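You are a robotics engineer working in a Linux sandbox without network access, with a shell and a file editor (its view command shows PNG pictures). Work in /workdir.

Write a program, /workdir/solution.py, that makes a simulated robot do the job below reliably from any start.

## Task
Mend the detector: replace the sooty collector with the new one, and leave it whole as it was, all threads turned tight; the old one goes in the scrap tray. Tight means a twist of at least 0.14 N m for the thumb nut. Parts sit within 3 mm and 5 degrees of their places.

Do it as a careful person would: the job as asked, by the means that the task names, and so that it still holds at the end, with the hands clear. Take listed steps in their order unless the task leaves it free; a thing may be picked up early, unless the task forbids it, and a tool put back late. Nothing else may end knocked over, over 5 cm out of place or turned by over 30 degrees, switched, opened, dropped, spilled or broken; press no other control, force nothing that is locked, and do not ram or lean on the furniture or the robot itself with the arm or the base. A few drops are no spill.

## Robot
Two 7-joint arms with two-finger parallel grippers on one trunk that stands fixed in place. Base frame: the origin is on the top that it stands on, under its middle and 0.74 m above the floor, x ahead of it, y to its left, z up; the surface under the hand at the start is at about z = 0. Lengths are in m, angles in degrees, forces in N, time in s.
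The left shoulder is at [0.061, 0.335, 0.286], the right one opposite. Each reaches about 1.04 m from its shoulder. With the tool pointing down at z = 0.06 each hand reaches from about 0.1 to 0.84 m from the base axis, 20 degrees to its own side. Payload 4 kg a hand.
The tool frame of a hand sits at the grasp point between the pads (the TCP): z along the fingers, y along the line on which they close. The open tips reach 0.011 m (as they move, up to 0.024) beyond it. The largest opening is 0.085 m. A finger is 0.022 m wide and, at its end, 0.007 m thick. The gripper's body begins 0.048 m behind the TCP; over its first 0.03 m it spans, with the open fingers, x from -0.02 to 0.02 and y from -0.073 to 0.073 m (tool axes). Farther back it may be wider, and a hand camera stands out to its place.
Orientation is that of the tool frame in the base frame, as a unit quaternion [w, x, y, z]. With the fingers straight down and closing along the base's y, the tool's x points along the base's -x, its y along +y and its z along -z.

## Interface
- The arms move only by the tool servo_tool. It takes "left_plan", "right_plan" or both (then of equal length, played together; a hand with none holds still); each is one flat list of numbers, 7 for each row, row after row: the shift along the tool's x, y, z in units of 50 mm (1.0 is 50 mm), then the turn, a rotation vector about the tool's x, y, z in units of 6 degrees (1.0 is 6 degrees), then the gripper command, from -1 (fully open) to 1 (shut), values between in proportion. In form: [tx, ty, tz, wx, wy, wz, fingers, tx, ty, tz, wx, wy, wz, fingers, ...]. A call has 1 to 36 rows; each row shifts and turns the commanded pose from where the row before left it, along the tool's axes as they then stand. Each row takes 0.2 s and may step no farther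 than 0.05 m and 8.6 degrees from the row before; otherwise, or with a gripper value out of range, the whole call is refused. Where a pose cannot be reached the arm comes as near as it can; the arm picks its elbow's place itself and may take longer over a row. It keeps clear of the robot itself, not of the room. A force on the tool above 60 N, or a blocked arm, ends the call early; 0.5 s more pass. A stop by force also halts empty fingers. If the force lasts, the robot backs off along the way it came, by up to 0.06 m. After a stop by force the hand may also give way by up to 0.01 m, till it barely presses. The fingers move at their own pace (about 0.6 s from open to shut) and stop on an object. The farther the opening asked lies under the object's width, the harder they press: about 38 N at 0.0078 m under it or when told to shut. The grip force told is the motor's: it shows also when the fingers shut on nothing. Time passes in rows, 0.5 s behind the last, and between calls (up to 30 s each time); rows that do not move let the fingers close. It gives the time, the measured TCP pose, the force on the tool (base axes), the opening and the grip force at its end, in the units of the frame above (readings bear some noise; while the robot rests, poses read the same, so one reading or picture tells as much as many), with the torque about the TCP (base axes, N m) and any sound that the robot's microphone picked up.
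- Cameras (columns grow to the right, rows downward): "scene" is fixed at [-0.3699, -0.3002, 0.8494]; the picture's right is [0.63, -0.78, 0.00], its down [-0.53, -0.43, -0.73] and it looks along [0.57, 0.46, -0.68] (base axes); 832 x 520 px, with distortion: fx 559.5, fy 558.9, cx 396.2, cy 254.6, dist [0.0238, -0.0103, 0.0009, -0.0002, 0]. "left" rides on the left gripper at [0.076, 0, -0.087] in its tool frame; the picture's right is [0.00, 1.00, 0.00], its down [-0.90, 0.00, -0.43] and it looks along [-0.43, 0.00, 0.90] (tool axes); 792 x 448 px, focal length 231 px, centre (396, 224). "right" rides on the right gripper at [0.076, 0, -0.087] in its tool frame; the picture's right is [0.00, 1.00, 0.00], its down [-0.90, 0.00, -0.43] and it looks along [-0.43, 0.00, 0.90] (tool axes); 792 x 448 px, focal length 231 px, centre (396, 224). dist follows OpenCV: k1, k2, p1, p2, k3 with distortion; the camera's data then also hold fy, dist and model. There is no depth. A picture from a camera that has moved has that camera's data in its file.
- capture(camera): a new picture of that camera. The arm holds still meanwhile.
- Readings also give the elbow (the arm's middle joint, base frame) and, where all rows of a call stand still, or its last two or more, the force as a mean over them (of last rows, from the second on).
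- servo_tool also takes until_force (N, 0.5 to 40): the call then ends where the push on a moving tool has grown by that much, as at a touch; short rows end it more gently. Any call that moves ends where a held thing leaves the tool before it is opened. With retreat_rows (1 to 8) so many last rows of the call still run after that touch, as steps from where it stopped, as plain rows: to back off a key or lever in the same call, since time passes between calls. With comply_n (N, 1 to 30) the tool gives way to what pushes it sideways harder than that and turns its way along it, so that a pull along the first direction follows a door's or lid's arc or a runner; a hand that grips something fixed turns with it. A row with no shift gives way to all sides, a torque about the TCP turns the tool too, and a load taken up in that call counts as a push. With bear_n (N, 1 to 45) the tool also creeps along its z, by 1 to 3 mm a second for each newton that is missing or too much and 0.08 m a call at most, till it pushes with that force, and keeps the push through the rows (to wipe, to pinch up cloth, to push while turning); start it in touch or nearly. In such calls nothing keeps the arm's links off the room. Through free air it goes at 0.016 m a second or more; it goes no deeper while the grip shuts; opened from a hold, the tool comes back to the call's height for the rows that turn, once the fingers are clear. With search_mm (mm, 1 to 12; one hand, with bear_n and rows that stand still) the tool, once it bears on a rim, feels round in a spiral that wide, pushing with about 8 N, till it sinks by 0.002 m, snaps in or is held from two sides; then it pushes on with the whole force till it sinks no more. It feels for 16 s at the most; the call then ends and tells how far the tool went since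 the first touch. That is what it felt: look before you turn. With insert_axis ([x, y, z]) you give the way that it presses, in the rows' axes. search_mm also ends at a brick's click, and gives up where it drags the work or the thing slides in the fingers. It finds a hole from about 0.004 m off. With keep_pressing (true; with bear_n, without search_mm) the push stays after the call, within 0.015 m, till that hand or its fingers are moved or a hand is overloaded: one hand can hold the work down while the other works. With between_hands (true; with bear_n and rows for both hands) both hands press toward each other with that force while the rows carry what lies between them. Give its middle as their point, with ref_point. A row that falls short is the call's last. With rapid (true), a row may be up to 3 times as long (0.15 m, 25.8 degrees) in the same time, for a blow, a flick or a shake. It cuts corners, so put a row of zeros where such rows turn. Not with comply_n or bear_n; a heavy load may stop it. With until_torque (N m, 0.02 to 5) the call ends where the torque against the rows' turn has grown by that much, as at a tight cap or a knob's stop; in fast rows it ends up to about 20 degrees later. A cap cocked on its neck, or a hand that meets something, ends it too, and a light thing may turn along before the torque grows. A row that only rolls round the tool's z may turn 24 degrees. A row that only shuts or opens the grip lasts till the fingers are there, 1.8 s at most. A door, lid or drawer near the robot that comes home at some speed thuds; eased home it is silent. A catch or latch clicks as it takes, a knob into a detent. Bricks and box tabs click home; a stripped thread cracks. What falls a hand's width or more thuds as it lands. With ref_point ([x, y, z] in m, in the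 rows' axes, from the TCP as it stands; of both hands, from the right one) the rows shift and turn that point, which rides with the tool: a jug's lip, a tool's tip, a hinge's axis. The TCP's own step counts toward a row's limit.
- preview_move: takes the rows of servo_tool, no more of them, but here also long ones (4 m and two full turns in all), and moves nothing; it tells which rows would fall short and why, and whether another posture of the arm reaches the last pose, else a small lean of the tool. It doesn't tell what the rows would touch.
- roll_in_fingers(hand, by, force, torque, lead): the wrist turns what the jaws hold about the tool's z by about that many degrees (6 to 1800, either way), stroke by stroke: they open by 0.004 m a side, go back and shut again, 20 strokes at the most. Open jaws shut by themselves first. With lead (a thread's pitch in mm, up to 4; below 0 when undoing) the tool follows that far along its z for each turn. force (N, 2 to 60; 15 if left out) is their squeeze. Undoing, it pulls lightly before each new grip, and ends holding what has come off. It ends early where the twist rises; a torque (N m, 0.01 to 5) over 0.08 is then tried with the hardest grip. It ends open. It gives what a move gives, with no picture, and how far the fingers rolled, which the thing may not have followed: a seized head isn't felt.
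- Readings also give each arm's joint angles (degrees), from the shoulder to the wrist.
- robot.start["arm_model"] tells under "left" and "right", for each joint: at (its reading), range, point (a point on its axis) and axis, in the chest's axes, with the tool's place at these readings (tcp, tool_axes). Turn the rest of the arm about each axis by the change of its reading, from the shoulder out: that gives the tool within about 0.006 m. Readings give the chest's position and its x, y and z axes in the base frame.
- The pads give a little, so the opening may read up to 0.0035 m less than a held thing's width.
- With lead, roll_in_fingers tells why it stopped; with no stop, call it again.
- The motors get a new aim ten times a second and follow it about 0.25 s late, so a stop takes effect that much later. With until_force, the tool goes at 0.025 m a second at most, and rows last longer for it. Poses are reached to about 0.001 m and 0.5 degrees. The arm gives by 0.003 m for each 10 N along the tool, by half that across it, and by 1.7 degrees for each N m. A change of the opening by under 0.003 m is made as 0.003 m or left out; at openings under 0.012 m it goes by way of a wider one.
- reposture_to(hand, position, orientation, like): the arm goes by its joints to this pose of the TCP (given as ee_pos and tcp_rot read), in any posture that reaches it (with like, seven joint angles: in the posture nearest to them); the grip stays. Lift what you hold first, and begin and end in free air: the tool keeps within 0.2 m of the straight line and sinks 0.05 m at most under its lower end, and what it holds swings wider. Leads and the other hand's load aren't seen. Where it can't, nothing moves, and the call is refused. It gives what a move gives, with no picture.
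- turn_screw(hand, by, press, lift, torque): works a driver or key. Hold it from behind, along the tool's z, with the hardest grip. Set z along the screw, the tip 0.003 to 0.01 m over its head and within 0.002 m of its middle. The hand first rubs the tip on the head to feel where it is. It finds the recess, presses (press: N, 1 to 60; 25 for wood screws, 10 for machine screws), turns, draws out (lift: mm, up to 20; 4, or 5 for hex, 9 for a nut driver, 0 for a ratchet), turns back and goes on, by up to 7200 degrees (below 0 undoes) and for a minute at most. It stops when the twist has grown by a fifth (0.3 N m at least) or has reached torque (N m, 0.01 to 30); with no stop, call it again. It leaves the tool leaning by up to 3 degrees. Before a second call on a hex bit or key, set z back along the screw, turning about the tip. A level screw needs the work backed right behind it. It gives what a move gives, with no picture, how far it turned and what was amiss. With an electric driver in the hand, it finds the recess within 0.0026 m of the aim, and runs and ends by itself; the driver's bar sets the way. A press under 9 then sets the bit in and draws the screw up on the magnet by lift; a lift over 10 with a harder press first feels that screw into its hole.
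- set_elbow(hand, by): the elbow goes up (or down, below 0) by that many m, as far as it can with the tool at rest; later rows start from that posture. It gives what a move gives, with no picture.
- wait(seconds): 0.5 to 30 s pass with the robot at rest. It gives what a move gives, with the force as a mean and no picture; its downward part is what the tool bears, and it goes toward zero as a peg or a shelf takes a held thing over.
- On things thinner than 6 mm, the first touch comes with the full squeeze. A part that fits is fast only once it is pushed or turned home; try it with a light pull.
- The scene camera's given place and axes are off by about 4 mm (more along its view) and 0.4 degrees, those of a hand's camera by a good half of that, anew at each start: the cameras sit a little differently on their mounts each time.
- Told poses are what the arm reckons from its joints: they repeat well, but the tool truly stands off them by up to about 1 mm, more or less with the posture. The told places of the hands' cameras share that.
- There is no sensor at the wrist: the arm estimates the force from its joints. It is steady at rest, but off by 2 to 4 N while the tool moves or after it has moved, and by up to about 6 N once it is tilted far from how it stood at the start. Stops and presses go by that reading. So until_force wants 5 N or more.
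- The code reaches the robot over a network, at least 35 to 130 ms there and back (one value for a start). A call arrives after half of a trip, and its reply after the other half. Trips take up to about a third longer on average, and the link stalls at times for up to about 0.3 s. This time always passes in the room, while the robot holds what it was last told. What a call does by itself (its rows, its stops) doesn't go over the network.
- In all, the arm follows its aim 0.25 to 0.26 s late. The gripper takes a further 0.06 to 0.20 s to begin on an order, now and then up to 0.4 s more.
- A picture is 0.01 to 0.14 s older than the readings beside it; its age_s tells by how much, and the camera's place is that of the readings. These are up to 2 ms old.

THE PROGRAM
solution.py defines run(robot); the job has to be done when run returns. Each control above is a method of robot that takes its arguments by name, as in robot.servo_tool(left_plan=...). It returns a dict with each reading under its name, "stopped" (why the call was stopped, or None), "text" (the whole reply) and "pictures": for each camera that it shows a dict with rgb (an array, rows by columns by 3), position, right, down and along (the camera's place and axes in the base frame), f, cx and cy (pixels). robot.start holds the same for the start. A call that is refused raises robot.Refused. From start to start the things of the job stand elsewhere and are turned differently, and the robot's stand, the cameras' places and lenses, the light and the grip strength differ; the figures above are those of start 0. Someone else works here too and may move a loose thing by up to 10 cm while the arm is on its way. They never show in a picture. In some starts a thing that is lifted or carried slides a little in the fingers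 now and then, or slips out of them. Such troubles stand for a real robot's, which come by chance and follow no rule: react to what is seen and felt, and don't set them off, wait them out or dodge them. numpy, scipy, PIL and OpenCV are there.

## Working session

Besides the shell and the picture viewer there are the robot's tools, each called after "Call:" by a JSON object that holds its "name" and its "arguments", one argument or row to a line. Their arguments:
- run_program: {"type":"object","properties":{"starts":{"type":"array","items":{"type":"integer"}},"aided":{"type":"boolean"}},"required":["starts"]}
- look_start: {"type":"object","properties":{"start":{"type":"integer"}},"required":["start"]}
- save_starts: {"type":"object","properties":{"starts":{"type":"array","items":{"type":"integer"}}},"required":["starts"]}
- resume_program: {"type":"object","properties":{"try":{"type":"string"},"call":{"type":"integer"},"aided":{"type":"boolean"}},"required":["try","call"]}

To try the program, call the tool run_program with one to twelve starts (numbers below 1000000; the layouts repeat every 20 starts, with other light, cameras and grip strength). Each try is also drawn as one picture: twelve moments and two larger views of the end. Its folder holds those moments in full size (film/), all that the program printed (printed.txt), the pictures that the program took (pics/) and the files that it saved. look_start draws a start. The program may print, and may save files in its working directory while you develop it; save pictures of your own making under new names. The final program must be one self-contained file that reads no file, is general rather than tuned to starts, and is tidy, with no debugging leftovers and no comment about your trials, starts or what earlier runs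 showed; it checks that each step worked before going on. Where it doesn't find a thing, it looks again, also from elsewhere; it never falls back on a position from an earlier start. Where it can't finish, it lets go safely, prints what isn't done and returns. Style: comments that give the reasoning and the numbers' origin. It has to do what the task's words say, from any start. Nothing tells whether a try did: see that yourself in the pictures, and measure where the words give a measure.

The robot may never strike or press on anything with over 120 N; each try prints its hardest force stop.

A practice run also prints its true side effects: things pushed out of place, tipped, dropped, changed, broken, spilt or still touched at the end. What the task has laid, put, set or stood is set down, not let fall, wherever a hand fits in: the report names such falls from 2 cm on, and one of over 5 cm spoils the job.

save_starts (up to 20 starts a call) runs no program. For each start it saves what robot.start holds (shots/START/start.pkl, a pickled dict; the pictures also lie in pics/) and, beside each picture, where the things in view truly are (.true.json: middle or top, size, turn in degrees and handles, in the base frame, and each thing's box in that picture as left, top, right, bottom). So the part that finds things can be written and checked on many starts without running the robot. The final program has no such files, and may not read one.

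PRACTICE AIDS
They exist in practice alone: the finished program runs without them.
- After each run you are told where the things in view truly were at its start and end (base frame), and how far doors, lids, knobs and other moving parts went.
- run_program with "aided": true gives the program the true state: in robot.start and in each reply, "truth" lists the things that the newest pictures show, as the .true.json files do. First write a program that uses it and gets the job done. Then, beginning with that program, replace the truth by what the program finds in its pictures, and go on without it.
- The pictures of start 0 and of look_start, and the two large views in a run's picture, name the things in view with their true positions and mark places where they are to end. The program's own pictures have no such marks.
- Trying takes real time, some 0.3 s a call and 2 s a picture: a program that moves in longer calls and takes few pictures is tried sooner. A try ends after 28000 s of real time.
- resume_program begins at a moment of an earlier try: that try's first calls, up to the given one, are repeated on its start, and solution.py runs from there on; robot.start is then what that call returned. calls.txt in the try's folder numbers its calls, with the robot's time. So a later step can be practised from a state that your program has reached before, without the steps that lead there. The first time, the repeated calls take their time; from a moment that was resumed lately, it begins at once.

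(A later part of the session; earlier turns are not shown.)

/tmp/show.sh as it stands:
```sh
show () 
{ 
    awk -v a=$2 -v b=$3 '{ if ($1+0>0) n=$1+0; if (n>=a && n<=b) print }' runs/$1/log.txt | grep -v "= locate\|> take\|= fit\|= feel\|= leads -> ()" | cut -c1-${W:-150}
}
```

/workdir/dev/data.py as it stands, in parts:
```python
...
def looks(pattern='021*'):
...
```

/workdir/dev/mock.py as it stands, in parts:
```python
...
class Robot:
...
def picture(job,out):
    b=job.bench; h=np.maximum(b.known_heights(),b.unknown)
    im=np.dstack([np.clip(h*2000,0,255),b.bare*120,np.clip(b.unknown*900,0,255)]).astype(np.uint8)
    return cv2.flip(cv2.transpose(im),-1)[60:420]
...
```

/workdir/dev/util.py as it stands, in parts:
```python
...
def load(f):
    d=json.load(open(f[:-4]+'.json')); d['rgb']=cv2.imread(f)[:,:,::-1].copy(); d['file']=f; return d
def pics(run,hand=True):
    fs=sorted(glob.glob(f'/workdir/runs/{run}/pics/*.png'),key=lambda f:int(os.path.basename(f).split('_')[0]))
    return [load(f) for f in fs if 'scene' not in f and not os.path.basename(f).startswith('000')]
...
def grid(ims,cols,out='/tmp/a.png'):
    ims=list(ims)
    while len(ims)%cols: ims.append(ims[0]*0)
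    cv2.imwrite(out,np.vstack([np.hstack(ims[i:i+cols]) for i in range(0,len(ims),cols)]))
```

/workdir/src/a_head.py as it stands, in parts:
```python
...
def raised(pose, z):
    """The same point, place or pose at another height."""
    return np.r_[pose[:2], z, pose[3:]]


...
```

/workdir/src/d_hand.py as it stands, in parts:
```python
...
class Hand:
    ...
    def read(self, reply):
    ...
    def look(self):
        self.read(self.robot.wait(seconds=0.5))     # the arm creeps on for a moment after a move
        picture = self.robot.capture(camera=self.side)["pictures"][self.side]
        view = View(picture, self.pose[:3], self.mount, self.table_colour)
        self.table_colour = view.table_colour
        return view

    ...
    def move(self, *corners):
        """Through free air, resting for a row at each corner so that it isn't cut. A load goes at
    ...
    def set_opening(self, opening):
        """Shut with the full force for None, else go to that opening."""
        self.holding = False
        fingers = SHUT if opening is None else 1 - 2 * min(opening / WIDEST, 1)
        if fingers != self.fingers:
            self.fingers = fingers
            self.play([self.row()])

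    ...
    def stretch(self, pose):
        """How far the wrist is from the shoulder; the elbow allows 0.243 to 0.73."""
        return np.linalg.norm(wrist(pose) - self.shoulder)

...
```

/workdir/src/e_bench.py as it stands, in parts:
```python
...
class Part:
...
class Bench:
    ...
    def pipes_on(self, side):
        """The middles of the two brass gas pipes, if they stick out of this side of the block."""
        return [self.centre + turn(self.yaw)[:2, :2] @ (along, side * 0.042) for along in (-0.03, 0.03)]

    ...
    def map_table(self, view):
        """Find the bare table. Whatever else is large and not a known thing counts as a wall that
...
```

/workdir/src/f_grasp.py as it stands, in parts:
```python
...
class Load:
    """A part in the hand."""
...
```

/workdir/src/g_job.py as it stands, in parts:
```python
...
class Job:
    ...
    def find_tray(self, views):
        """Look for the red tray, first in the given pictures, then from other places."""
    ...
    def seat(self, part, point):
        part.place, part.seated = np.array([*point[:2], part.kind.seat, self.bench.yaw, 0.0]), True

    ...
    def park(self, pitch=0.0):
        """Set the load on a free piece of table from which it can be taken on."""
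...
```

```bash
cd /workdir; sed -n 331,760p src/g_job.py
```

```text
                    continue
                if apart(part.place, planned) > 0.006 or abs(turned) > 12:
                    continue
                pose = np.r_[part.place[:3] + turn(turned) @ (pose - planned)[:3], pose[3] + turned, pose[4]]
            hand.move(raised(pose, pose[2] + HOVER - 0.012))
            # The tips may graze the table 0.002 early; anything higher is in the way.
            hand.feel(pose[2], force=10, step=0.005, over=pose)
            if hand.pose[2] > pose[2] + 0.003 or not hand.is_over(pose):
                blocked, settled = blocked + [pose], False
            elif part.seated or part.place[4] or option.rough:
                return option._replace(pose=pose), False
            else:
                # A second look, as it may have been moved meanwhile; the two give its height too.
                beside = hand.look()
                if not vanished(beside, kind, part.place):
                    place, agree = fit([above, beside], kind, part.place)
                    exact = agree > 0.35 and apart(place, part.place) < 0.003 and abs(place[2]) < 0.006
                    part.place = place if exact else part.place
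                    return option._replace(pose=pose), exact
            hand.move(raised(pose, pose[2] + HOVER))
        raise Cornered(f"could not get the fingers around the {part.name}")

    def grip(self, part, option, measured):
        hand, kind, place = self.hand, part.kind, part.place
        hand.set_opening(None)
        if kind.length:
            # The jaws tell for certain whether the plate lies flat.
            part.kind, kind = PLATE, min(PLATE, EDGEWISE, key=lambda way: abs(way.width - hand.opening))
        widths = [2 * radius for radius, _, _ in kind.sections] if place[4] else [kind.width]
        least, most = (0.008, option.gap) if option.rough else (min(widths) - 0.0025, max(widths) + 0.0025)
        if not least < hand.opening < most:
            self.back_off(kind)
            raise Lost
        hand.read(self.robot.wait(seconds=0.5))
        if option.rough and place[4]:
            # The jaws turn it the shorter way into line with them, about its middle.
            place = kind.resting(part.spot, place[3] + wrap(option.pose[3] - place[3], 180), place[4])
        if part.seated:
            part.seat_yaw = place[3] = option.pose[3]
        foot = orientation(hand.pose).T @ (place[:3] - hand.pose[:3])
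        foot[1] = 0.0       # the jaws centre it
        if place[4]:
            # Its tilt counts as below 0 if its top points the other way than the hand's yaw.
            sense = 1 if abs(wrap(place[3] - hand.pose[3])) < 90 else -1
            sense = np.sign(option.tilt) if place[4] == 180 else sense
            self.load = Load(part, foot, 0.0, hand.pose[4] - sense * place[4], sense * abs(option.tilt))
        elif kind is EDGEWISE:
            fallen = (0, kind.radius + kind.height / 2, 0) - place[2] * UP @ orientation(hand.pose)
            self.load = Load(part, foot + fallen, 0.0, hand.pose[4], edgewise=True)
        else:
            self.load = Load(part, foot, place[3] - option.pose[3], hand.pose[4], 0.0, measured and not option.pose[4])
        hand.holding = True

    def back_off(self, kind):
        self.hand.set_opening(max(self.hand.opening, kind.width) + 2 * PLAY)
        self.load = None
        self.hand.move(raised(self.hand.pose, self.hand.pose[2] + HOVER))

    def take(self, part, pitch):
        """Grip a part and draw it straight up till it is clear, even should it slide in the fingers."""
        hand = self.hand
        if sum(apart(place, part.place) < 0.015 for place in part.tried) >= 3 and not part.seated:
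            raise Cornered(f"the {part.name} keeps slipping from the jaws where it is")
        if part.kind is NUT and part.seated:
            self.unscrew(part)
        else:
            self.grip(part, *self.reach_for(part, lambda place: grasps(part.kind, place, pitch)))
        foot, part.seated = self.load.place(hand.pose)[2], False
        rise = max(self.bench.height_under(part, part.spot) - foot, 0) + part.kind.reach + 0.005
        if hand.feel(hand.pose[2] + rise, force=20, step=0.005):
            self.back_off(part.kind)
            raise Lost
        part.tried = []

    def drag(self, part):
        """Press the shut fingertips on a cornered part and slide it to where it can be gripped."""
        hand, kind, surface = self.hand, part.kind, part.surface
        clearance, heights = self.clearance(part), self.bench.heights((part,))
        resting = kind.resting(part.spot, part.place[3], kind.settled(part.place[4]))
        later = [o for o in grasps(kind, resting, 0.0) if o.pose[4] % 24 == 0 and hand.may_reach(o.pose)]

        def overlap(shift):
            return np.sum(self.bench.patch.lookup(heights, surface + shift[:3]) > surface[:, 2])

        def ease(shift):
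            """The room for a grasp after this shift; of two that are as good the shorter wins."""
            margins = [clearance.of(hand_points(o.gap), o.pose + shift) for o in later]
            return np.mean(np.maximum(margins, 0)) + max(margins) - 0.02 * np.linalg.norm(shift)

        def slide(shift, pose):
            way = between(raised(pose, pose[2] + 0.002), raised(pose + shift, pose[2] + 0.002), 0.01, 1)
            return [pose + shift] if all(clearance.of(hand_points(0.0), p) > 0 for p in way) else None

        shifts = [np.r_[length * heading(way), 0, 0] for length in (0.025, 0.05, 0.075) for way in range(0, 360, 30)]
        # The map is drawn a little large, so the part may seem to overlap something from the start.
        shifts = [s for s in shifts if max(overlap(share * s) for share in (0.25, 0.5, 0.75, 1)) <= overlap(0 * s)]
        hand.set_opening(0.0)
        for shift in sorted(shifts, key=ease, reverse=True)[:5] if later else []:
            option = self.approach(touches(part), HOVER, (part,), partial(slide, shift))
            if option:
                hand.feel(part.spot[2] + TIPS + 0.002, over=option.pose)
                # Aiming 0.003 lower than the touch presses with about 10 N.
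                pressed = raised(option.pose, hand.pose[2] - 0.003)
                hand.play(hand.rows_through([pressed, *between(pressed, pressed + shift, 0.005, 1)]), until_force=30)
                hand.move(raised(hand.pose, hand.pose[2] + HOVER))
                part.place, part.tried = resting + shift, []
                return
        raise Failure(f"the {part.name} lies where the hand can't get at it")

    def set_down(self, pose):
        """Lower the load from above a pose till it stands, and let go."""
        hand, load = self.hand, self.load
        level = load.part.kind.spot(load.place(pose))[2]
        hand.feel(pose[2] - 0.015, step=0.004, over=pose)
        released = load.released(hand.pose)
        load.part.place = raised(released, level + load.part.kind.span(released[4])[0])
        if load.edgewise:
            # One finger pushes its top 0.016 aside, twice what it takes, and it falls in under the other.
            hand.set_opening(gap_for(EDGEWISE))
            high = raised(hand.pose, EDGEWISE.height - EDGEWISE.reach + TIPS)
            hand.move(high, high + np.r_[(PLAY + 0.016) * heading(high[3] + 90), 0, 0])
        self.back_off(load.part.kind)

    def park(self, pitch=0.0):
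        """Set the load on a free piece of table from which it can be taken on."""
        hand, load, bench, kind = self.hand, self.load, self.bench, self.load.part.kind
        room, spots, options = bench.room(load.part), bench.patch.xy[::8, ::8].reshape(-1, 2), []
        length = kind.length - kind.width if kind is PLATE else kind.height * (load.tilt % 180 != 0)
        if abs(load.tilt) == load.part.place[4]:
            load.part.awkward.append(load.part.spot)
        for spot in load.part.awkward:
            spots = spots[np.linalg.norm(spots - spot[:2], axis=1) > 0.05]
        gap, clearance = max(gap_for(kind, load.tilt), hand.opening + 2 * PLAY), self.clearance()
        for yaw in yaws(0, 30):
            spine = np.outer((-0.5, 0, 0.5), length * heading(yaw)[:2])
            spare = bench.patch.lookup(room, spots[:, None] + spine).min(axis=1) - kind.radius - 0.005
            # Near the detector, but each mm of room around the part is worth 3 mm of way.
            costs = np.linalg.norm(spots - bench.centre, axis=1) - 3 * np.minimum(spare, 0.025)
            options += [Option(10 * cost, load.pose((*spot, 0.0), yaw), gap)
                        for cost, spot in zip(costs[spare > 0], spots[spare > 0])]

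        def next_grasp(pose):
            """The way to an easy grasp there that turns the part further or lets it be delivered."""
            place = load.released(pose)
            for o in sorted(grasps(kind, place, pitch), key=lambda o: o.cost + abs(o.pose[3] - pose[3]) / 400):
                useful = abs(o.tilt) < place[4] if place[4] else o.pose[4] == pitch
                if useful and hand.may_reach(o.pose) and hand.strain(o.pose) < 1:
                    if clearance.of(hand_points(o.gap), raised(o.pose, o.pose[2] + 0.002)) >= 0.01:
                        return [raised(o.pose, 0.18), o.pose]
            return None

        lift, as_wanted = kind.reach + 0.008, load.tilt == 0 and abs(load.pitch - pitch) < 1.5
        option = not as_wanted and self.approach(options, lift, sequel=next_grasp) or self.approach(options, lift)
        if not option:
            raise Failure(f"found no place to set down the {load.part.name}")
        self.set_down(option.pose)

    def carry(self, part, deliver=None, pitch=0.0):
        """Take a part and hand it to `deliver`, or else stand it on the table. If it gets lost it is
        searched for; if it can't be delivered the way it is held, it is set down and taken afresh."""
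        for _ in range(12):
            try:
                if not self.load:
                    self.take(part, pitch)
                upright = self.load.tilt == 0
                if deliver and deliver():
                    return
                self.park(pitch)
                if upright and not deliver:
                    return
            except Cornered:
                if part.seated:
                    raise
                self.drag(part)
                self.search(part)
            except Lost:
                if self.load and self.hand.grips():      # it has only shifted between the fingers
                    self.load.exact = False
                    continue
                if self.load:
                    part.place, self.load = self.load.place(self.hand.pose), None
                self.search(part)
        raise Failure(f"could not keep hold of the {part.name}")

    # -- The scrap tray ----------------------------------------------------------------------------

    def tray_options(self, load, gap):
        centre, yaw = self.bench.tray
        spots = [(x, y) for x in (-0.025, 0, 0.025) for y in (-0.012, 0, 0.012)]
        return [Option(20 * np.hypot(*spot), load.pose((*(centre + turn(yaw)[:2, :2] @ spot), TRAY_FLOOR), turned), gap)
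                for spot in spots for turned in yaws(0, 30)]

    def pitch_for_tray(self):
        """The least lean of the fingers on the old collector at which the arm can reach the tray."""
        clearance, points = self.clearance(), hand_points(gap_for(SOOTY))
        for pitch in sorted(LEANS, key=abs):
            foot = -hold(SOOTY, 0.0, pitch, 0.0)[0] @ turn(0, 180 + pitch)
            poses = [option.pose for option in self.tray_options(Load(self.old, foot, 0.0, pitch), 0.0)]
            good = [self.hand.may_reach(p) and clearance.of(points, raised(p, p[2] + 0.01)) >= 0.007 for p in poses]
            if sum(good) >= 6:
                return pitch
        raise Failure("the scrap tray is out of reach")

    def set_in_tray(self):
        for _ in range(4):
            before = self.bench.tray[0]
            option = self.approach(self.tray_options(self.load, self.hand.opening + 2 * PLAY), 0.07)
            if not option:
                return False
            self.find_tray([self.hand.look()])
            if apart(self.bench.tray[0], before) < 0.01:
                self.set_down(option.pose)
                return True
        return False

    def scrapped(self):
        """Look whether the old collector is in the tray."""
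        views = self.look_at(self.old.spot, 0.16, part=self.old)
        self.find_tray(views)
        if not self.sight(self.old, views, Patch(self.old.spot, 0.02, 0.001).spots(TRAY_FLOOR)):
            self.search(self.old)
        return self.bench.patch.lookup(self.bench.in_tray(), self.old.spot)

    def scrap(self):
        """See to it that the old collector is in the tray."""
        for _ in range(4):
            if not self.old.seated and self.scrapped():
                return
            self.carry(self.old, self.set_in_tray, self.pitch_for_tray())
        raise Failure("the sooty collector does not stay in the tray")

    # -- Fitting -----------------------------------------------------------------------------------

    def load_stray(self, lowest):
        """How far the load shows from where it is taken to be in the fingers."""
        view = self.hand.look()
        return stray(view, self.load.part.kind, self.load.place(self.hand.pose), lowest)

    def load_is_down(self):
        """Whether the load has come down with the hand, rather than been pushed up in the fingers."""
        if self.load.part is self.ring:
            # Its top then lies in the hand's shadow, but the collector's bright tip shows above it.
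            return stray(self.hand.look(), COLLECTOR, self.new.place, 0) < 0.003
        return self.load_stray(0) < 0.002

    def fit_on(self, spot, turned):
        """Lower the load onto a spot of the detector, with the hand at one of these (cost, yaw).
        False if it won't go down or has slid in the fingers; the hand is then above it again."""
        hand, load, bench, kind = self.hand, self.load, self.bench, self.load.part.kind
        if not load.exact:
            return False
        entry = bench.height_under(load.part, spot)
        lift = kind.reach + 0.004
        options = [Option(cost, load.pose(raised(spot, entry + 0.004), yaw), gap_for(kind)) for cost, yaw in turned]
        option = self.approach(options, lift, [p for p in bench.parts if p.seated])
        if not option:
            raise Failure(f"found no clear way to the detector with the {load.part.name}")
        pose = load.pose(spot, option.pose[3])
        for _ in range(3):
            if self.load_stray(kind.reach) > 0.0015:
                break
            # The joints stick by up to 1 mm, so the aim is corrected twice on the way down.
            for height in (0.004, 0.0):
                hand.move(raised(pose, option.pose[2] + height))
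            # A chamfer that guides the part feels like a touch at first, but gives way to twice that.
            for force in (TOUCH + 1, 2 * TOUCH + 2):
                if hand.pose[2] - pose[2] > 0.0015:
                    hand.feel(pose[2] - 0.005, force, step=0.0025, over=pose)
            if hand.pose[2] - pose[2] > 0.0015:
                hand.play([hand.row()] * 2, bear_n=8, search_mm=4)
            if abs(hand.pose[2] - pose[2]) < 0.0025 and apart(hand.pose, pose) < 0.003 and self.load_is_down():
                return True
            hand.feel(option.pose[2] + lift, force=25, step=0.005)
            hand.move(raised(pose, option.pose[2] + lift))
        return False

    def stack(self, part):
        """Put a part on the detector's axis, if it can be done turned the way it was."""

        def deliver():
            first = part.seat_yaw - self.load.yaw
            turned = [(3 * (abs(wrap(yaw - first)) > 1), yaw) for yaw in yaws(first, 180 if part.kind is PLATE else 15)]
            if not self.fit_on(np.r_[self.bench.centre, part.kind.seat], turned):
                return False
            self.back_off(part.kind)
            self.seat(part, self.bench.centre)
            return True

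        self.carry(part, deliver)

    # -- The thumb nuts ----------------------------------------------------------------------------

    def nut_height(self, turned):
        """The TCP's height for the deepest hold on a nut that is so many degrees off tight."""
        return np.interp(turned, (0, THREAD), (NUT.seat, NUT_LOOSE)) + NUT.height - NUT.reach + TIPS

    def sweep(self, stud):
        """The widest turn, up to 188 degrees, that the hand can make on a stud: its pose on a tight
        nut at the end from which it tightens, and the angle."""
        hand, points = self.hand, hand_points(gap_for(NUT))
        clearance = self.clearance(*[p for p in self.bench.parts if p.seated])
        pose = np.array([*stud[:2], self.nut_height(0), hand.pose[3], 0.0])
        step = STROKE / 2
        poses = [np.r_[pose[:3], pose[3] - hand.wrist_turn(pose) - step * i, 0] for i in range(-13, 14)]
        free = [hand.may_reach(p) and clearance.of(points, p) >= 0.002 for p in poses]
        for count in (16, 12, 8, 6, 4, 2):
            for first in sorted(range(len(poses) - count), key=lambda i: abs(i + count / 2 - 13)):
                start, end = poses[first], poses[first + count]
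                way = [raised(hand.pose, 0.25), raised(start, 0.25), start, end, raised(end, 0.25)]
                if all(free[first:first + count + 1]) and hand.can_follow(way):
                    return start, step * count
        raise Failure("there is no room to turn a thumb nut")

    def unscrew(self, nut):
        """Turn a nut off its stud. A light pull before each new grip tells when it is free, so a
        loose nut is never let go; ends holding it."""
        hand = self.hand
        pose, angle = self.sweep(nut.place)
        pose[3] -= angle
        self.reach_for(nut, lambda _: [Option(0.0, pose, gap_for(NUT))])
        for turned in np.arange(angle, 2 * THREAD, angle):
            hand.twist(-angle)
            if hand.stopped:
                raise Failure(f"the {nut.name} would not turn: {hand.stopped}")
            # A nut that still holds may only make the arm give, by 0.003 for 10 N, without a stop.
            if not hand.feel(pose[2] + 0.006, force=8) and hand.pose[2] > pose[2] + 0.0035:
                self.load = Load(nut, max(pose[2] - NUT_LOOSE, TIPS) * UP, 0.0, 0.0)
                return
            pose[2] = self.nut_height(turned + angle)
            hand.wind_back(pose, NUT_GAP)
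        raise Failure(f"the {nut.name} does not come off")

    def turn_nut(self, pose, angle, degrees):
        """Turn the nut between the fingers by so much, in strokes within a sweep, whatever it takes."""
        count = int(np.ceil(abs(degrees) / angle))
        for _ in range(count):
            self.hand.wind_back(pose - [0, 0, 0, angle * (degrees < 0), 0], NUT_GAP)
            self.hand.twist(degrees / count)

    def tighten(self, nut, pose, angle, ease=0.0):
        """Run the nut between the fingers down till it is tight, and then `ease` degrees back.
        Returns whether it is seen down on the plate."""
        hand, turned, firm = self.hand, 0.0, 0
        # Side loads feign a rise of the twist in one stroke of eight, so it has to come early in three running.
        while firm < 3 and turned < 1.5 * THREAD:
            if turned:
                hand.wind_back(pose, NUT_GAP)
            stroke = hand.twist(angle, until_torque=TIGHT)
            turned += max(stroke, 5)
            firm = firm + 1 if hand.stopped and stroke < 70 else 0
        # One more turn leaves no doubt: the pads slip on the knurl well before the thread would suffer.
        self.turn_nut(pose, angle, 360)
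        self.turn_nut(pose, angle, -ease)
        hand.wind_back(pose, NUT_GAP)
        down = stray(hand.look(), NUT, nut.place, 0.002) < 0.0022      # off its thread it would stray by 0.004
        self.back_off(NUT)
        return down

    def screw_on(self, nut, stud, ease=0.0):
        def deliver():
            pose, angle = self.sweep(stud)
            if not self.fit_on(np.r_[stud, NUT_LOOSE], [(0, pose[3])]):
                return False
            self.load = None
            self.seat(nut, stud)
            if not self.tighten(nut, pose, angle, ease):
                raise Lost      # it has missed its thread or jammed on it, so it has to come off again
            return True

        self.carry(nut, deliver)

    def retighten(self, nut):
        pose, angle = self.sweep(nut.place)
        self.reach_for(nut, lambda _: [Option(0.0, pose, gap_for(NUT))])
        if not self.tighten(nut, pose, angle):
            raise Failure(f"the {nut.name} does not come down on the plate")

    # -- From start to end -------------------------------------------------------------------------

    def steps(self):
        return [
            ("finding the parts", self.survey),
            ("taking off the first nut", lambda: self.carry(self.nuts[0])),
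            ("taking off the second nut", lambda: self.carry(self.nuts[1])),
            ("taking off the clamp plate", lambda: self.carry(self.plate)),
            ("taking off the chimney", lambda: self.carry(self.chimney)),
            ("taking off the insulator ring", lambda: self.carry(self.ring)),
            ("scrapping the sooty collector", self.scrap),
            ("fitting the new collector", lambda: self.stack(self.new)),
            ("fitting the insulator ring", lambda: self.stack(self.ring)),
            ("fitting the chimney", lambda: self.stack(self.chimney)),
            ("fitting the clamp plate", lambda: self.stack(self.plate)),
            ("screwing on the first nut", lambda: self.screw_on(self.nuts[0], self.bench.studs[0], EASE)),
            ("screwing on the second nut", lambda: self.screw_on(self.nuts[1], self.bench.studs[1])),
            ("tightening the first nut", lambda: self.retighten(self.nuts[0])),
            ("checking the scrap tray", self.scrap),
        ]

    def withdraw(self):
        """Set down whatever is still in the fingers, on free table or else right below, and rise clear."""
        hand = self.hand
        for put_down in (self.park, lambda: self.set_down(raised(hand.pose, 0.02))):
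            if self.load:
                with suppress(Failure, Lost, self.robot.Refused):
                    put_down()
                self.load = self.load if hand.holding else None
        with suppress(Failure, self.robot.Refused):
            hand.set_opening(hand.opening + 2 * PLAY)
            hand.feel(max(hand.pose[2], 0.25), force=20, step=0.02)


def run(robot):
    job = Job(robot)
    steps = job.steps()
    for number, (name, step) in enumerate(steps):
        try:
            step()
        except Exception as reason:      # whatever went wrong, the hand must still let go safely
            print(f"Stopped while {name}: {str(reason) or 'a part went missing'}.")
            print("Not done:", "; ".join(later for later, _ in steps[number:]) + ".")
            break
    else:
        print("The collector is replaced, both nuts are tight and the old collector is in the tray.")
    job.withdraw()
```

```bash
cd /workdir; ls runs/040_start6; cat runs/040_start6/printed.txt | tail -5; . /tmp/show.sh; W=190 show 040_start6 0 2000 | tail -60
```

```text
calls.txt
film
film.png
log.txt
looks.pkl
pics
printed.txt
solution.py
Stopped while recover: found no place to set down the clamp plate.
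Not done: recover.
0 t=0 STEP setup
          T 
5 t=869 = find_tray -> None ([0.1200 -0.1620] 88.000) 
5 t=869 > search clamp plate
7 t=874   = approach -> O(0.0 [0.0780 0.1530 0.2200 0.0 0.0] t0 g0) 
9 t=875   = leads -> ((0.627 [0.0575 0.1541 0.0000 84.0 0.0])) 
9 t=875   > confirm clamp plate [0.0575 0.1541 0.0000 84.0 0.0]
11 t=884     = approach -> O(0.0 [0.0359 0.1416 0.0700 -150.0 0.0] t0 g0) 
15 t=890     = approach -> O(0.0 [0.0450 0.1757 0.0700 -240.0 0.0] t0 g0) 
17 t=891     = sight -> True clamp plate [0.0498 0.1528 0.0000 90.0 0.0] 
          T clamp[0.053, 0.153, 0.016]y-93.0t14 
17 t=891   < confirm -> (True (V V)) 
17 t=891 STEP recover
          T new c[0.091, -0.031, 0.022]y-75.0t0 detec[0.138, 0.135, 0.083]y-90.0t0 clamp[0.053, 0.153, 0.016]y-93.0t14 thumb[0.021, 0.122, 0.009]y40.0t28 scrap[0.118, -0.165, 0.013]y-90.0t0
17 t=891 > carry clamp plate f
17 t=891     = approach -> None 
18 t=891        preview right hand would fall short: row 11 (row 11: the arm would meet the other arm; short by 0. 029 m and 0.0 degrees; no clear posture reaches the last pose from here; it
19 t=891        preview right hand would fall short: row 13, 14, 15, 16, 17 (row 13: the arm would meet the other  arm; short by 0.057 m and 0.0 degrees; no clear posture reaches the last po
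21 t=901     = approach -> O(10.9 [0.0480 0.1596 0.0255 -75.0 0.0] t0 g82 ROUGH) 
24 t=903     = sight -> True clamp plate [0.0548 0.1488 0.0000 88.0 0.0] 
          T clamp[0.053, 0.153, 0.016]y-93.0t14 
25 t=904     = approach -> None 
27 t=909     = approach -> O(10.4 [0.0528 0.0918 0.0255 -92.0 0.0] t0 g60 ROUGH) 
29 t=910     = sight -> True clamp plate [0.0530 0.1518 0.0000 87.7 0.0] 
          T clamp[0.053, 0.153, 0.016]y-93.0t14 
31 t=914     = reach_for -> (O(10.4 [0.0507 0.0948 0.0255 -92.3 0.0] t0 g60 ROUGH) False) clamp plate [0.0530 0.1518 0.0000 87.7 0.0] cpu6
33 t=917     = grip -> None 43.100 [0.0572 0.0000 0.0258] -0.090 0.000 False 
34 t=918   > park 0.000
35 t=918        preview right hand would fall short: row 9, 10, 11, 12, 13, 14, 15, 16 (row 9: joint 4, 6 at its e nd (1 is at the shoulder); short by 0.032 m and 6.0 degrees; no clear postu
36 t=918        preview right hand would fall short: row 9, 10, 11, 12, 13, 14, 15, 16 (row 9: joint 4, 6 at its e nd (1 is at the shoulder); short by 0.036 m and 7.0 degrees; no clear postu
40 t=925        preview right hand would fall short: row 8, 9, 10, 11, 12, 13, 14, 15 (row 8: joint 4, 6 at its en d (1 is at the shoulder); short by 0.035 m and 4.0 degrees; no clear postur
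41 t=925        preview right hand would fall short: row 8, 9, 10, 11, 12, 13, 14, 15 (row 8: joint 4, 6 at its en d (1 is at the shoulder); short by 0.047 m and 6.0 degrees; no clear postur
41 t=925     = approach -> None 
41 t=925     = approach -> None 
41 t=925   ! park Failure found no place to set down the clamp plate
41 t=925 ! carry Failure found no place to set down the clamp plate
41 t=925 > withdraw
41 t=925   > park
42 t=925        preview right hand would fall short: row 8, 9, 10, 11, 12, 13, 14, 15 (row 8: joint 4, 6 at its en d (1 is at the shoulder); short by 0.035 m and 4.0 degrees; no clear postur
43 t=925        preview right hand would fall short: row 8, 9, 10, 11, 12, 13, 14, 15 (row 8: joint 4, 6 at its en d (1 is at the shoulder); short by 0.047 m and 6.0 degrees; no clear postur
43 t=925     = approach -> None 
43 t=925   ! park Failure found no place to set down the clamp plate
46 t=937   = set_down [0.2009 0.0004 0.0200 -92.4 0.0] -> None [0.2003 0.0004 0.1585 -92.4 0.2] 
END T new c[0.091, -0.031, 0.022]y-75.0t0 detec[0.138, 0.135, 0.083]y-90.0t0 clamp[0.192, 0.062, 0.021]y-94.0t90 thumb[0.017, 0.123, 0.007]y38.0t0 scrap[0.118, -0.165, 0.013]y-90.0t0
```

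```bash
cd /workdir; cat dev/mock.py | head -150; cat /tmp/mp.py
```

```text
# planning-only mock: real survey pictures, ideal sensing afterwards
import sys,pickle,glob,time,traceback; sys.path.insert(0,'/workdir/dev')
from util import *
import importlib.util
src=''.join(open(f).read() for f in sorted(glob.glob('/workdir/src/[a-g]_*.py')))
open('/tmp/sol_mock.py','w').write(src)
spec=importlib.util.spec_from_file_location('sol_mock','/tmp/sol_mock.py'); S=importlib.util.module_from_spec(spec); sys.modules['sol_mock']=S; spec.loader.exec_module(S)
from scipy.spatial.transform import Rotation as Rot
class Arm:
    def __init__(s,m,chest):
        s.at=np.radians(m['at']); s.P=np.array(m['point'])+chest; s.A=np.array(m['axis']); s.A/=np.linalg.norm(s.A,axis=1)[:,None]
        s.t=np.array(m['tcp'])+chest; s.R=Rot.from_matrix(np.array(m['tool_axes']).T).as_matrix(); s.lim=np.radians(m['range']); s.q=s.at.copy()
    def fk(s,q):
        R=np.eye(3); t=np.zeros(3); P=[];A=[]
        for i in range(7):
            P.append(R@s.P[i]+t); A.append(R@s.A[i])
            r=Rot.from_rotvec(s.A[i]*(q[i]-s.at[i])).as_matrix(); t=R@(s.P[i]-r@s.P[i])+t; R=R@r
        return R@s.t+t,R@s.R,np.array(P),np.array(A)
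    def ik(s,q,p,R):
        q=q.copy(); q[2]*=0.7; free=[0,1,3,4,5,6]
        for it in range(25):
            t,r,P,A=s.fk(q); e=np.r_[p-t,0.3*Rot.from_matrix(R@r.T).as_rotvec()]
            if np.linalg.norm(e)<3e-4: break
            J=np.vstack([np.cross(A,t-P).T,0.3*A.T])[:,free]
            dq=J.T@np.linalg.solve(J@J.T+1e-5*np.eye(6),e); dq*=min(1,0.3/max(abs(dq).max(),1e-9))
            q[free]+=dq; q=np.clip(q,s.lim[:,0],s.lim[:,1])
        return q,np.linalg.norm(e)<2e-3
class Robot:
    class Refused(Exception): pass
    def __init__(s,n,P):
        s.start=pickle.load(open(f'/workdir/shots/{n}/start.pkl','rb')); s.P=P; s.k=0; s.st={k:v for k,v in s.start.items()}
        s.arm={d:Arm(s.start['arm_model'][d],np.array(s.start['chest position'])) for d in('left','right')}
        s.pose={d:(np.array(s.start[d+'_ee_pos']),Rot.from_quat(np.roll(s.start[d+'_tcp_rot'],-1)).as_matrix()) for d in('left','right')}
        s.width=0.02; s.previews=0; s.bad=0; s.rows=0
    def _run(s,kw,commit):
        d='left' if 'left_plan' in kw else 'right'; rows=np.array(kw[d+'_plan']).reshape(-1,7); p,R=s.pose[d]; q=s.arm[d].q; ok=True
        if len(rows)>36: raise s.Refused('rows')
        for r in rows:
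            if commit:
                assert np.linalg.norm(r[:3])<=1.0001,r
                assert np.linalg.norm(r[3:6])<=8.6/6 or (np.abs(r[[0,1,2,3,4]]).max()<1e-9 and abs(r[5])<=4.0001),r
            p=p+R@r[:3]*0.05; R=R@Rot.from_rotvec(r[3:6]*6,degrees=True).as_matrix()
            if np.abs(r[:6]).max()>0: q,good=s.arm[d].ik(q,p,R); ok&=good
            if not ok and not commit: s.why=(p.round(3).tolist(),np.degrees(q).round().tolist()); break
        if commit:
            s.rows+=len(rows)+2.5
            if not ok: print('   !! fell short',p.round(3),np.degrees(q).round())
            s.pose[d]=(p,R); s.arm[d].q=q
            s.st.update({d+'_ee_pos':list(p),d+'_tcp_rot':list(np.roll(Rot.from_matrix(R).as_quat(),1)),d+'_joint angles':list(np.degrees(q)),d+'_opening':s.width if rows[-1,6]==1 else (1-rows[-1,6])*0.0425})
        return ok
    def servo_tool(s,**kw): s._run(kw,True); return dict(s.st,stopped=None,text='')
    def reposture_to(s,**kw): return dict(s.st,stopped=None,text='')
    def wait(s,seconds): return dict(s.st,stopped=None,text='')
    def preview_move(s,**kw):
        ok=s._run(kw,False); s.previews+=1; s.bad+=not ok; (print('      pv',s.why) if V and not ok else None); return {'text':'ok' if ok else 'would fall short'}
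    def capture(s,camera):
        p=s.P[s.k] if s.k<len(s.P) else s.P[0]; s.k+=1; return {'pictures':{camera:p}}
def survey_pics(n):
    for run in sorted(glob.glob(f'/workdir/runs/*_start{n}'),reverse=True):
        k=int(os.path.basename(run)[:3])
        if k>=18 and k not in (25,26,27):
            P=pics(os.path.basename(run))
            if len(P)>=5: return P[:5]
        if k==16: P=pics(os.path.basename(run)); return [P[0]]+P[-4:]
def make(n,verbose=True):
    P=survey_pics(n)
    if P is None: return None,None
    r=Robot(n,P); job=S.Job(r)
    def sight(part,views,spots,*a):
        if part.name=='new collector' and not part.seated and not job.load and not hasattr(job,'done'):
            if S.apart(part.place,NEW[n])>0.015: print('   wrong lead',part.place.round(3)); return False
            part.place=np.array([*NEW[n],0,0,0.]); job.done=1
        return True
    job.sight=sight
    return r,job
def play(n,verbose=True,alter=None):
    r,job=make(n)
    if job is None: return
    saved=S.fit,S.vanished; t0=time.time()
    ap=job.approach
    def approach(*a,**k):
        p=ap(*a,**k)
        if verbose: print('     ->',None if p is None else (round(p.cost,1),p.pose.round(3).tolist(),p.tilt))
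        return p
    job.approach=approach
    try:
        for i,(name,step) in enumerate(job.steps()):
            if verbose: print('  ',name)
            if alter: alter(i,job)
            step()
            if i==0:
                S.fit=lambda views,kind,place,**k:(np.array(place),1.0); S.vanished=lambda *a:False
                job.find_tray=lambda view=None:None
                patch_after_survey(r,job)
        print(n,'OK',f'sim {r.rows*0.2:.0f}s previews {r.previews} bad {r.bad} cpu {time.time()-t0:.0f}',job.parked)
    except S.Failure as e: print(n,'FAIL',name,e)
    finally: S.fit,S.vanished=saved
    return job
def patch_after_survey(r,job):
    g=job.grip; job.parked=[]
    def grip(part,*a): r.width=part.kind.width; return g(part,*a)
    job.grip=grip
    sd=job.set_down
    def set_down(pose):
        part=job.load.part; sd(pose); job.parked.append((part.name[:7],*part.place[:2].round(2).tolist())+((int(part.place[4]),) if part.place[4] else ()))
    job.set_down=set_down
    sw=job.sweep
    def sweep(p):
        o=sw(p); print('     sweep',o[0].round(3),o[1]) if V else None; r.width=0.0216; return o
    job.sweep=sweep
    feel=job.hand.feel
    def f(z,force=6,step=0.003,over=None):
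        if job.load and z<job.hand.pose[2] and over is not None: feel(over[2],force,step,over); return True
        return feel(z,force,step,over)
    job.hand.feel=f
    def tighten(nut,pose,span,ease=0): job.hand.twist(span); job.hand.wind_back(pose,0.03); job.back_off(S.NUT); return True
    job.tighten=tighten
    job.load_stray=lambda low:0.0; job.load_is_down=lambda:True
V=False
def picture(job,out):
    b=job.bench; h=np.maximum(b.known_heights(),b.unknown)
    im=np.dstack([np.clip(h*2000,0,255),b.bare*120,np.clip(b.unknown*900,0,255)]).astype(np.uint8)
    return cv2.flip(cv2.transpose(im),-1)[60:420]
if __name__=='__main__':
    V='-v' in sys.argv; ims=[]
    for n in [int(a) for a in sys.argv[1:] if a!='-v'] or range(20):
        job=play(n,V)
        if job: im=picture(job,None).copy(); cv2.putText(im,str(n),(5,20),0,0.7,(255,255,255),2); ims.append(im)
    grid(ims,min(4,len(ims)))
import sys; sys.path.insert(0,'/workdir/dev')
import mock, cv2, numpy as np, pickle, json
from util import *
S=mock.S
ims=[]
for run in sys.argv[1:]:
    n=int(run.split('start')[1]); P=pics(run)[:5]
    mock.survey_pics=lambda n:P
    r,job=mock.make(n%20)
    job.search=lambda *a:None
    job.survey()
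    b=job.bench
    L=pickle.load(open(f'/workdir/runs/{run}/looks.pkl','rb'))
    t=[t for l in L for t in l['truth'] or [] if t['name']=='leaflet'][0]; print(t)
    h=np.maximum(b.known_heights(),b.unknown)
    im=np.dstack([np.clip(h*2000,0,255),b.bare*120,np.clip(b.unknown*900,0,255)]).astype(np.uint8)
    c=np.array(t['centre']); R=S.turn(t['yaw'])[:2,:2]; sz=np.array(t['size'][:2])
    q=np.array([c[:2]+R@(sz/2*s) for s in ((1,1),(1,-1),(-1,-1),(-1,1))])
    cv2.polylines(im,[np.int32((q-b.patch.origin)/b.patch.step)],True,(0,255,255),1)
    ims.append(cv2.flip(cv2.transpose(im),-1))
    im=P[0]['rgb'][:,:,::-1]; ims.append(cv2.resize(im,(886,501))[:,190:691].copy())
grid(ims,2)
```

```bash
cd /workdir; (time python dev/mock.py 6 2>&1 | tail -8 | cut -c1-400) 2>&1; cat dev/resume.py | head -60; cat /tmp/res.py | head -50
```

```text
6 FAIL finding the parts could not make out the nuts and the chimney

real	0m11.672s
user	0m12.410s
sys	0m0.304s
# resume.py run call part  -> /tmp/res.py : rebuilds the job's state from the truth, then recovers that part
import sys,pickle,re,numpy as np
run,call,which=sys.argv[1],int(sys.argv[2]),sys.argv[3]
L=[l for l in pickle.load(open(f'/workdir/runs/{run}/looks.pkl','rb')) if l['n']<=call+14]
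n=int(run.split('start')[1]); side='left' if n%20==19 else 'right'
m=pickle.load(open(f'/workdir/shots/{n%20}/start.pkl','rb'))['arm_model'][side]
known={}; nuts=[]
for l in L:
    N=[t for t in l['truth'] or [] if t['name']=='thumb nut']
    if len(N)==2: nuts=N
    for t in l['truth'] or []:
        if 'centre' in t and not (t['name']=='insulator ring' and abs(t['centre'][2]-0.049)<0.002): known[t['name']]=t
        if t['name']=='detector chimney' and 'c0' not in known: known['c0']=t['centre']
c0=known['c0']
P={k:(known[v]['centre'],known[v]['yaw']) if v in known else ([*c0[:2],0.07],0) for k,v in dict(plate='clamp plate',chimney='detector chimney',ring='insulator ring',old='sooty collector',new='new collector').items()}
for i,t in enumerate(sorted(nuts,key=lambda t:t['centre'][2])): P[f'nut{i}']=(t['centre'],0)
print(P)
open('/tmp/res.py','w').write(f'''

def _res_steps(self):
    def setup():
        hand=self.hand; hand.mount[:]={np.round(L[-1]['mount'],6).tolist()}; hand.table_colour=np.array({L[-1]['colour'].tolist()},np.float32)
        hand.set_opening(0.06); hand.feel(max(hand.pose[2],0.2),20,0.02)
        hand.move(raised(hand.pose,0.33),np.r_[SURVEY[:3],360*round(hand.pose[3]/360),0]); top=hand.look()
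        b=self.bench=Bench(np.array({c0[:2]}),90.0); b.pipes=b.pipes_on({1 if side=='left' else -1})
        kinds = {{"first thumb nut": NUT, "second thumb nut": NUT, "clamp plate": PLATE, "chimney": CHIMNEY,"insulator ring": RING, "sooty collector": SOOTY,"new collector":COLLECTOR}}
        b.parts=[Part(k,n,np.zeros(5)) for n,k in kinds.items()]
        *self.nuts, self.plate, self.chimney, self.ring, self.old, self.new = b.parts
        get=lambda name:self.nuts[int(name[-1])] if name.startswith('nut') else getattr(self,name)
        for name,(c,yaw) in {P}.items():
            p=get(name)
            if c[2]>0.06: self.seat(p,np.array(c))
            else: p.place=np.array([*c[:2],0,yaw,0.]); p.seated=False
        self.find_tray([top]); b.map_table(top); self.lost=get({which!r}); self.search(self.lost)
    def deliver():
        if self.load.tilt or not self.load.exact: return False
        _log('RECOVERED',self.lost,_S(_T(self.lost.name))); self.park(); return True
    return [('setup',setup),('recover',lambda:self.carry(self.lost,deliver))]
_steps=_res_steps
_init=Hand.__init__
def _init2(self,robot,side):
    robot.start.setdefault('arm_model',{{side:{{'axis':{np.array(m['axis']).tolist()},'tool_axes':{np.array(m['tool_axes']).tolist()}}}}})
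    _init(self,robot,side)
Hand.__init__=_init2
''')


def _res_steps(self):
    def setup():
        hand=self.hand; hand.mount[:]=[0.000704, -0.000612, -0.006331, -0.001656, -0.00267, -0.001098, -0.001008, -0.000212]; hand.table_colour=np.array([108.0, 107.0, 105.0],np.float32)
        hand.set_opening(0.06); hand.feel(max(hand.pose[2],0.2),20,0.02)
        hand.move(raised(hand.pose,0.33),np.r_[SURVEY[:3],360*round(hand.pose[3]/360),0]); top=hand.look()
        b=self.bench=Bench(np.array([0.138, 0.135]),90.0); b.pipes=b.pipes_on(-1)
        kinds = {"first thumb nut": NUT, "second thumb nut": NUT, "clamp plate": PLATE, "chimney": CHIMNEY,"insulator ring": RING, "sooty collector": SOOTY,"new collector":COLLECTOR}
        b.parts=[Part(k,n,np.zeros(5)) for n,k in kinds.items()]
        *self.nuts, self.plate, self.chimney, self.ring, self.old, self.new = b.parts
        get=lambda name:self.nuts[int(name[-1])] if name.startswith('nut') else getattr(self,name)
        for name,(c,yaw) in {'plate': ([0.053, 0.153, 0.016], -93.0), 'chimney': ([0.138, 0.135, 0.083], -90.0), 'ring': ([0.138, 0.135, 0.07], 0), 'old': ([0.138, 0.135, 0.07], -90.0), 'new': ([0.091, -0.031, 0.022], -75.0), 'nut0': ([0.052, 0.187, 0.008], 0), 'nut1': ([0.021, 0.122, 0.009], 0)}.items():
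            p=get(name)
            if c[2]>0.06: self.seat(p,np.array(c))
            else: p.place=np.array([*c[:2],0,yaw,0.]); p.seated=False
        self.find_tray([top]); b.map_table(top); self.lost=get('plate'); self.search(self.lost)
    def deliver():
        if self.load.tilt or not self.load.exact: return False
        _log('RECOVERED',self.lost,_S(_T(self.lost.name))); self.park(); return True
    return [('setup',setup),('recover',lambda:self.carry(self.lost,deliver))]
_steps=_res_steps
_init=Hand.__init__
def _init2(self,robot,side):
    robot.start.setdefault('arm_model',{side:{'axis':[[0.0, 0.0, 1.0], [-0.727, 0.6866, 0.0], [-0.2369, -0.2509, -0.9386], [-0.7189, 0.6951, -0.0043], [-0.6928, -0.7159, 0.0863], [-0.7187, 0.6954, -0.0009], [-0.0007, 0.0006, 1.0]],'tool_axes':[[-1.0, 0.0008, -0.0007], [0.0008, 1.0, -0.0006], [0.0007, -0.0006, -1.0]]}})
    _init(self,robot,side)
Hand.__init__=_init2
```

```bash
cd /workdir; python - <<'E'
s=open('dev/mock.py').read()
s=s.replace("if k>=18 and k not in (25,26,27):","if k>=18 and k not in (25,26,27) and 'STEP setup' not in (open(run+'/log.txt').read(300) if os.path.exists(run+'/log.txt') else ''):")
open('dev/mock.py','w').write(s)
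E
(python dev/mock.py 6 2>&1 | tail -4 | cut -c1-500; cp /tmp/a.png /tmp/a6.png) 
```

```text
6 OK sim 344s previews 41 bad 0 cpu 90 [('first t', 0.05, 0.14), ('second ', 0.0, 0.19), ('clamp p', 0.37, -0.36), ('chimney', 0.16, -0.04), ('insulat', 0.02, 0.09), ('sooty c', 0.12, -0.14), ('new col', -0.01, 0.14)]
```

View /tmp/a6.png

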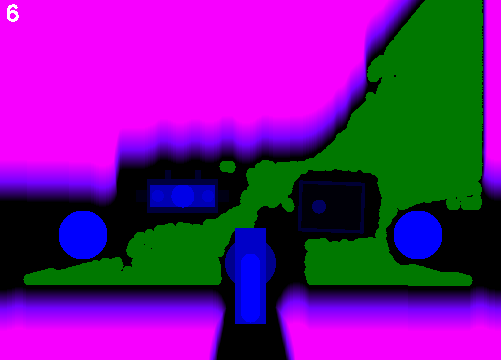

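```bash
cd /workdir; cat > /tmp/p40.py <<'E'
import sys; sys.path.insert(0,'/workdir/dev')
import mock, cv2, numpy as np, pickle
from util import *
S=mock.S
P=pics('040_start6'); L=pickle.load(open('/workdir/runs/040_start6/looks.pkl','rb'))
r=mock.Robot(6,P); job=S.Job(r); hand=job.hand
hand.mount[:]=L[0]['mount']; hand.table_colour=np.array([108,107,105],np.float32)
hand.move(S.raised(hand.pose,0.33),S.SURVEY); top=hand.look()
b=job.bench=S.Bench(np.array([0.138,0.135]),90.0); b.pipes=b.pipes_on(-1)
kinds = {"first thumb nut": S.NUT, "second thumb nut": S.NUT, "clamp plate": S.PLATE, "chimney": S.CHIMNEY,"insulator ring": S.RING, "sooty collector": S.SOOTY,"new collector":S.COLLECTOR}
b.parts=[S.Part(k,n,np.zeros(5)) for n,k in kinds.items()]
*job.nuts, job.plate, job.chimney, job.ring, job.old, job.new = b.parts
get=lambda name:job.nuts[int(name[-1])] if name.startswith('nut') else getattr(job,name)
for name,(c,yaw) in {'plate': ([0.053, 0.153, 0.016], 87.7), 'chimney': ([0.138, 0.135, 0.083], -90.0), 'ring': ([0.138, 0.135, 0.07], 0), 'old': ([0.138, 0.135, 0.07], -90.0), 'new': ([0.091, -0.031, 0.022], -75.0), 'nut0': ([0.052, 0.187, 0.008], 0), 'nut1': ([0.021, 0.122, 0.009], 0)}.items():
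    p=get(name)
    if c[2]>0.06: job.seat(p,np.array(c))
    else: p.place=np.array([*c[:2],0,yaw,0.]); p.seated=False
job.find_tray([top]); b.map_table(top)
grid([mock.picture(job,None).copy(), P[0]['rgb'][:360,140:641,::-1].copy()],2)
r.width=0.043; hand.set_opening(None)
g=np.array([0.0507,0.0948,0.0255+0.0145,-92.3,0]); hand.move(S.raised(g,0.33),g)
job.load=S.Load(job.plate,np.array([0.0572,0,0.0258]),180,0.0); hand.holding=True
ro=job.route
def route(goal,c,bey):
    o=ro(goal,c,bey); print('route',goal.round(3),None if o is None else len(o),round(hand.stretch(goal),3),r.previews); return o
job.route=route
try: job.park(); print('parked',job.plate.place)
except S.Failure as e: print(e)
E
python /tmp/p40.py 2>&1 | tail -30
```

```text
route [ 1.91e-01  3.30e-01  4.30e-02 -6.00e+01  0.00e+00] None 0.681 2
route [ 1.60e-01  3.35e-01  4.30e-02 -1.50e+02  0.00e+00] None 0.681 4
found no place to set down the clamp plate
```

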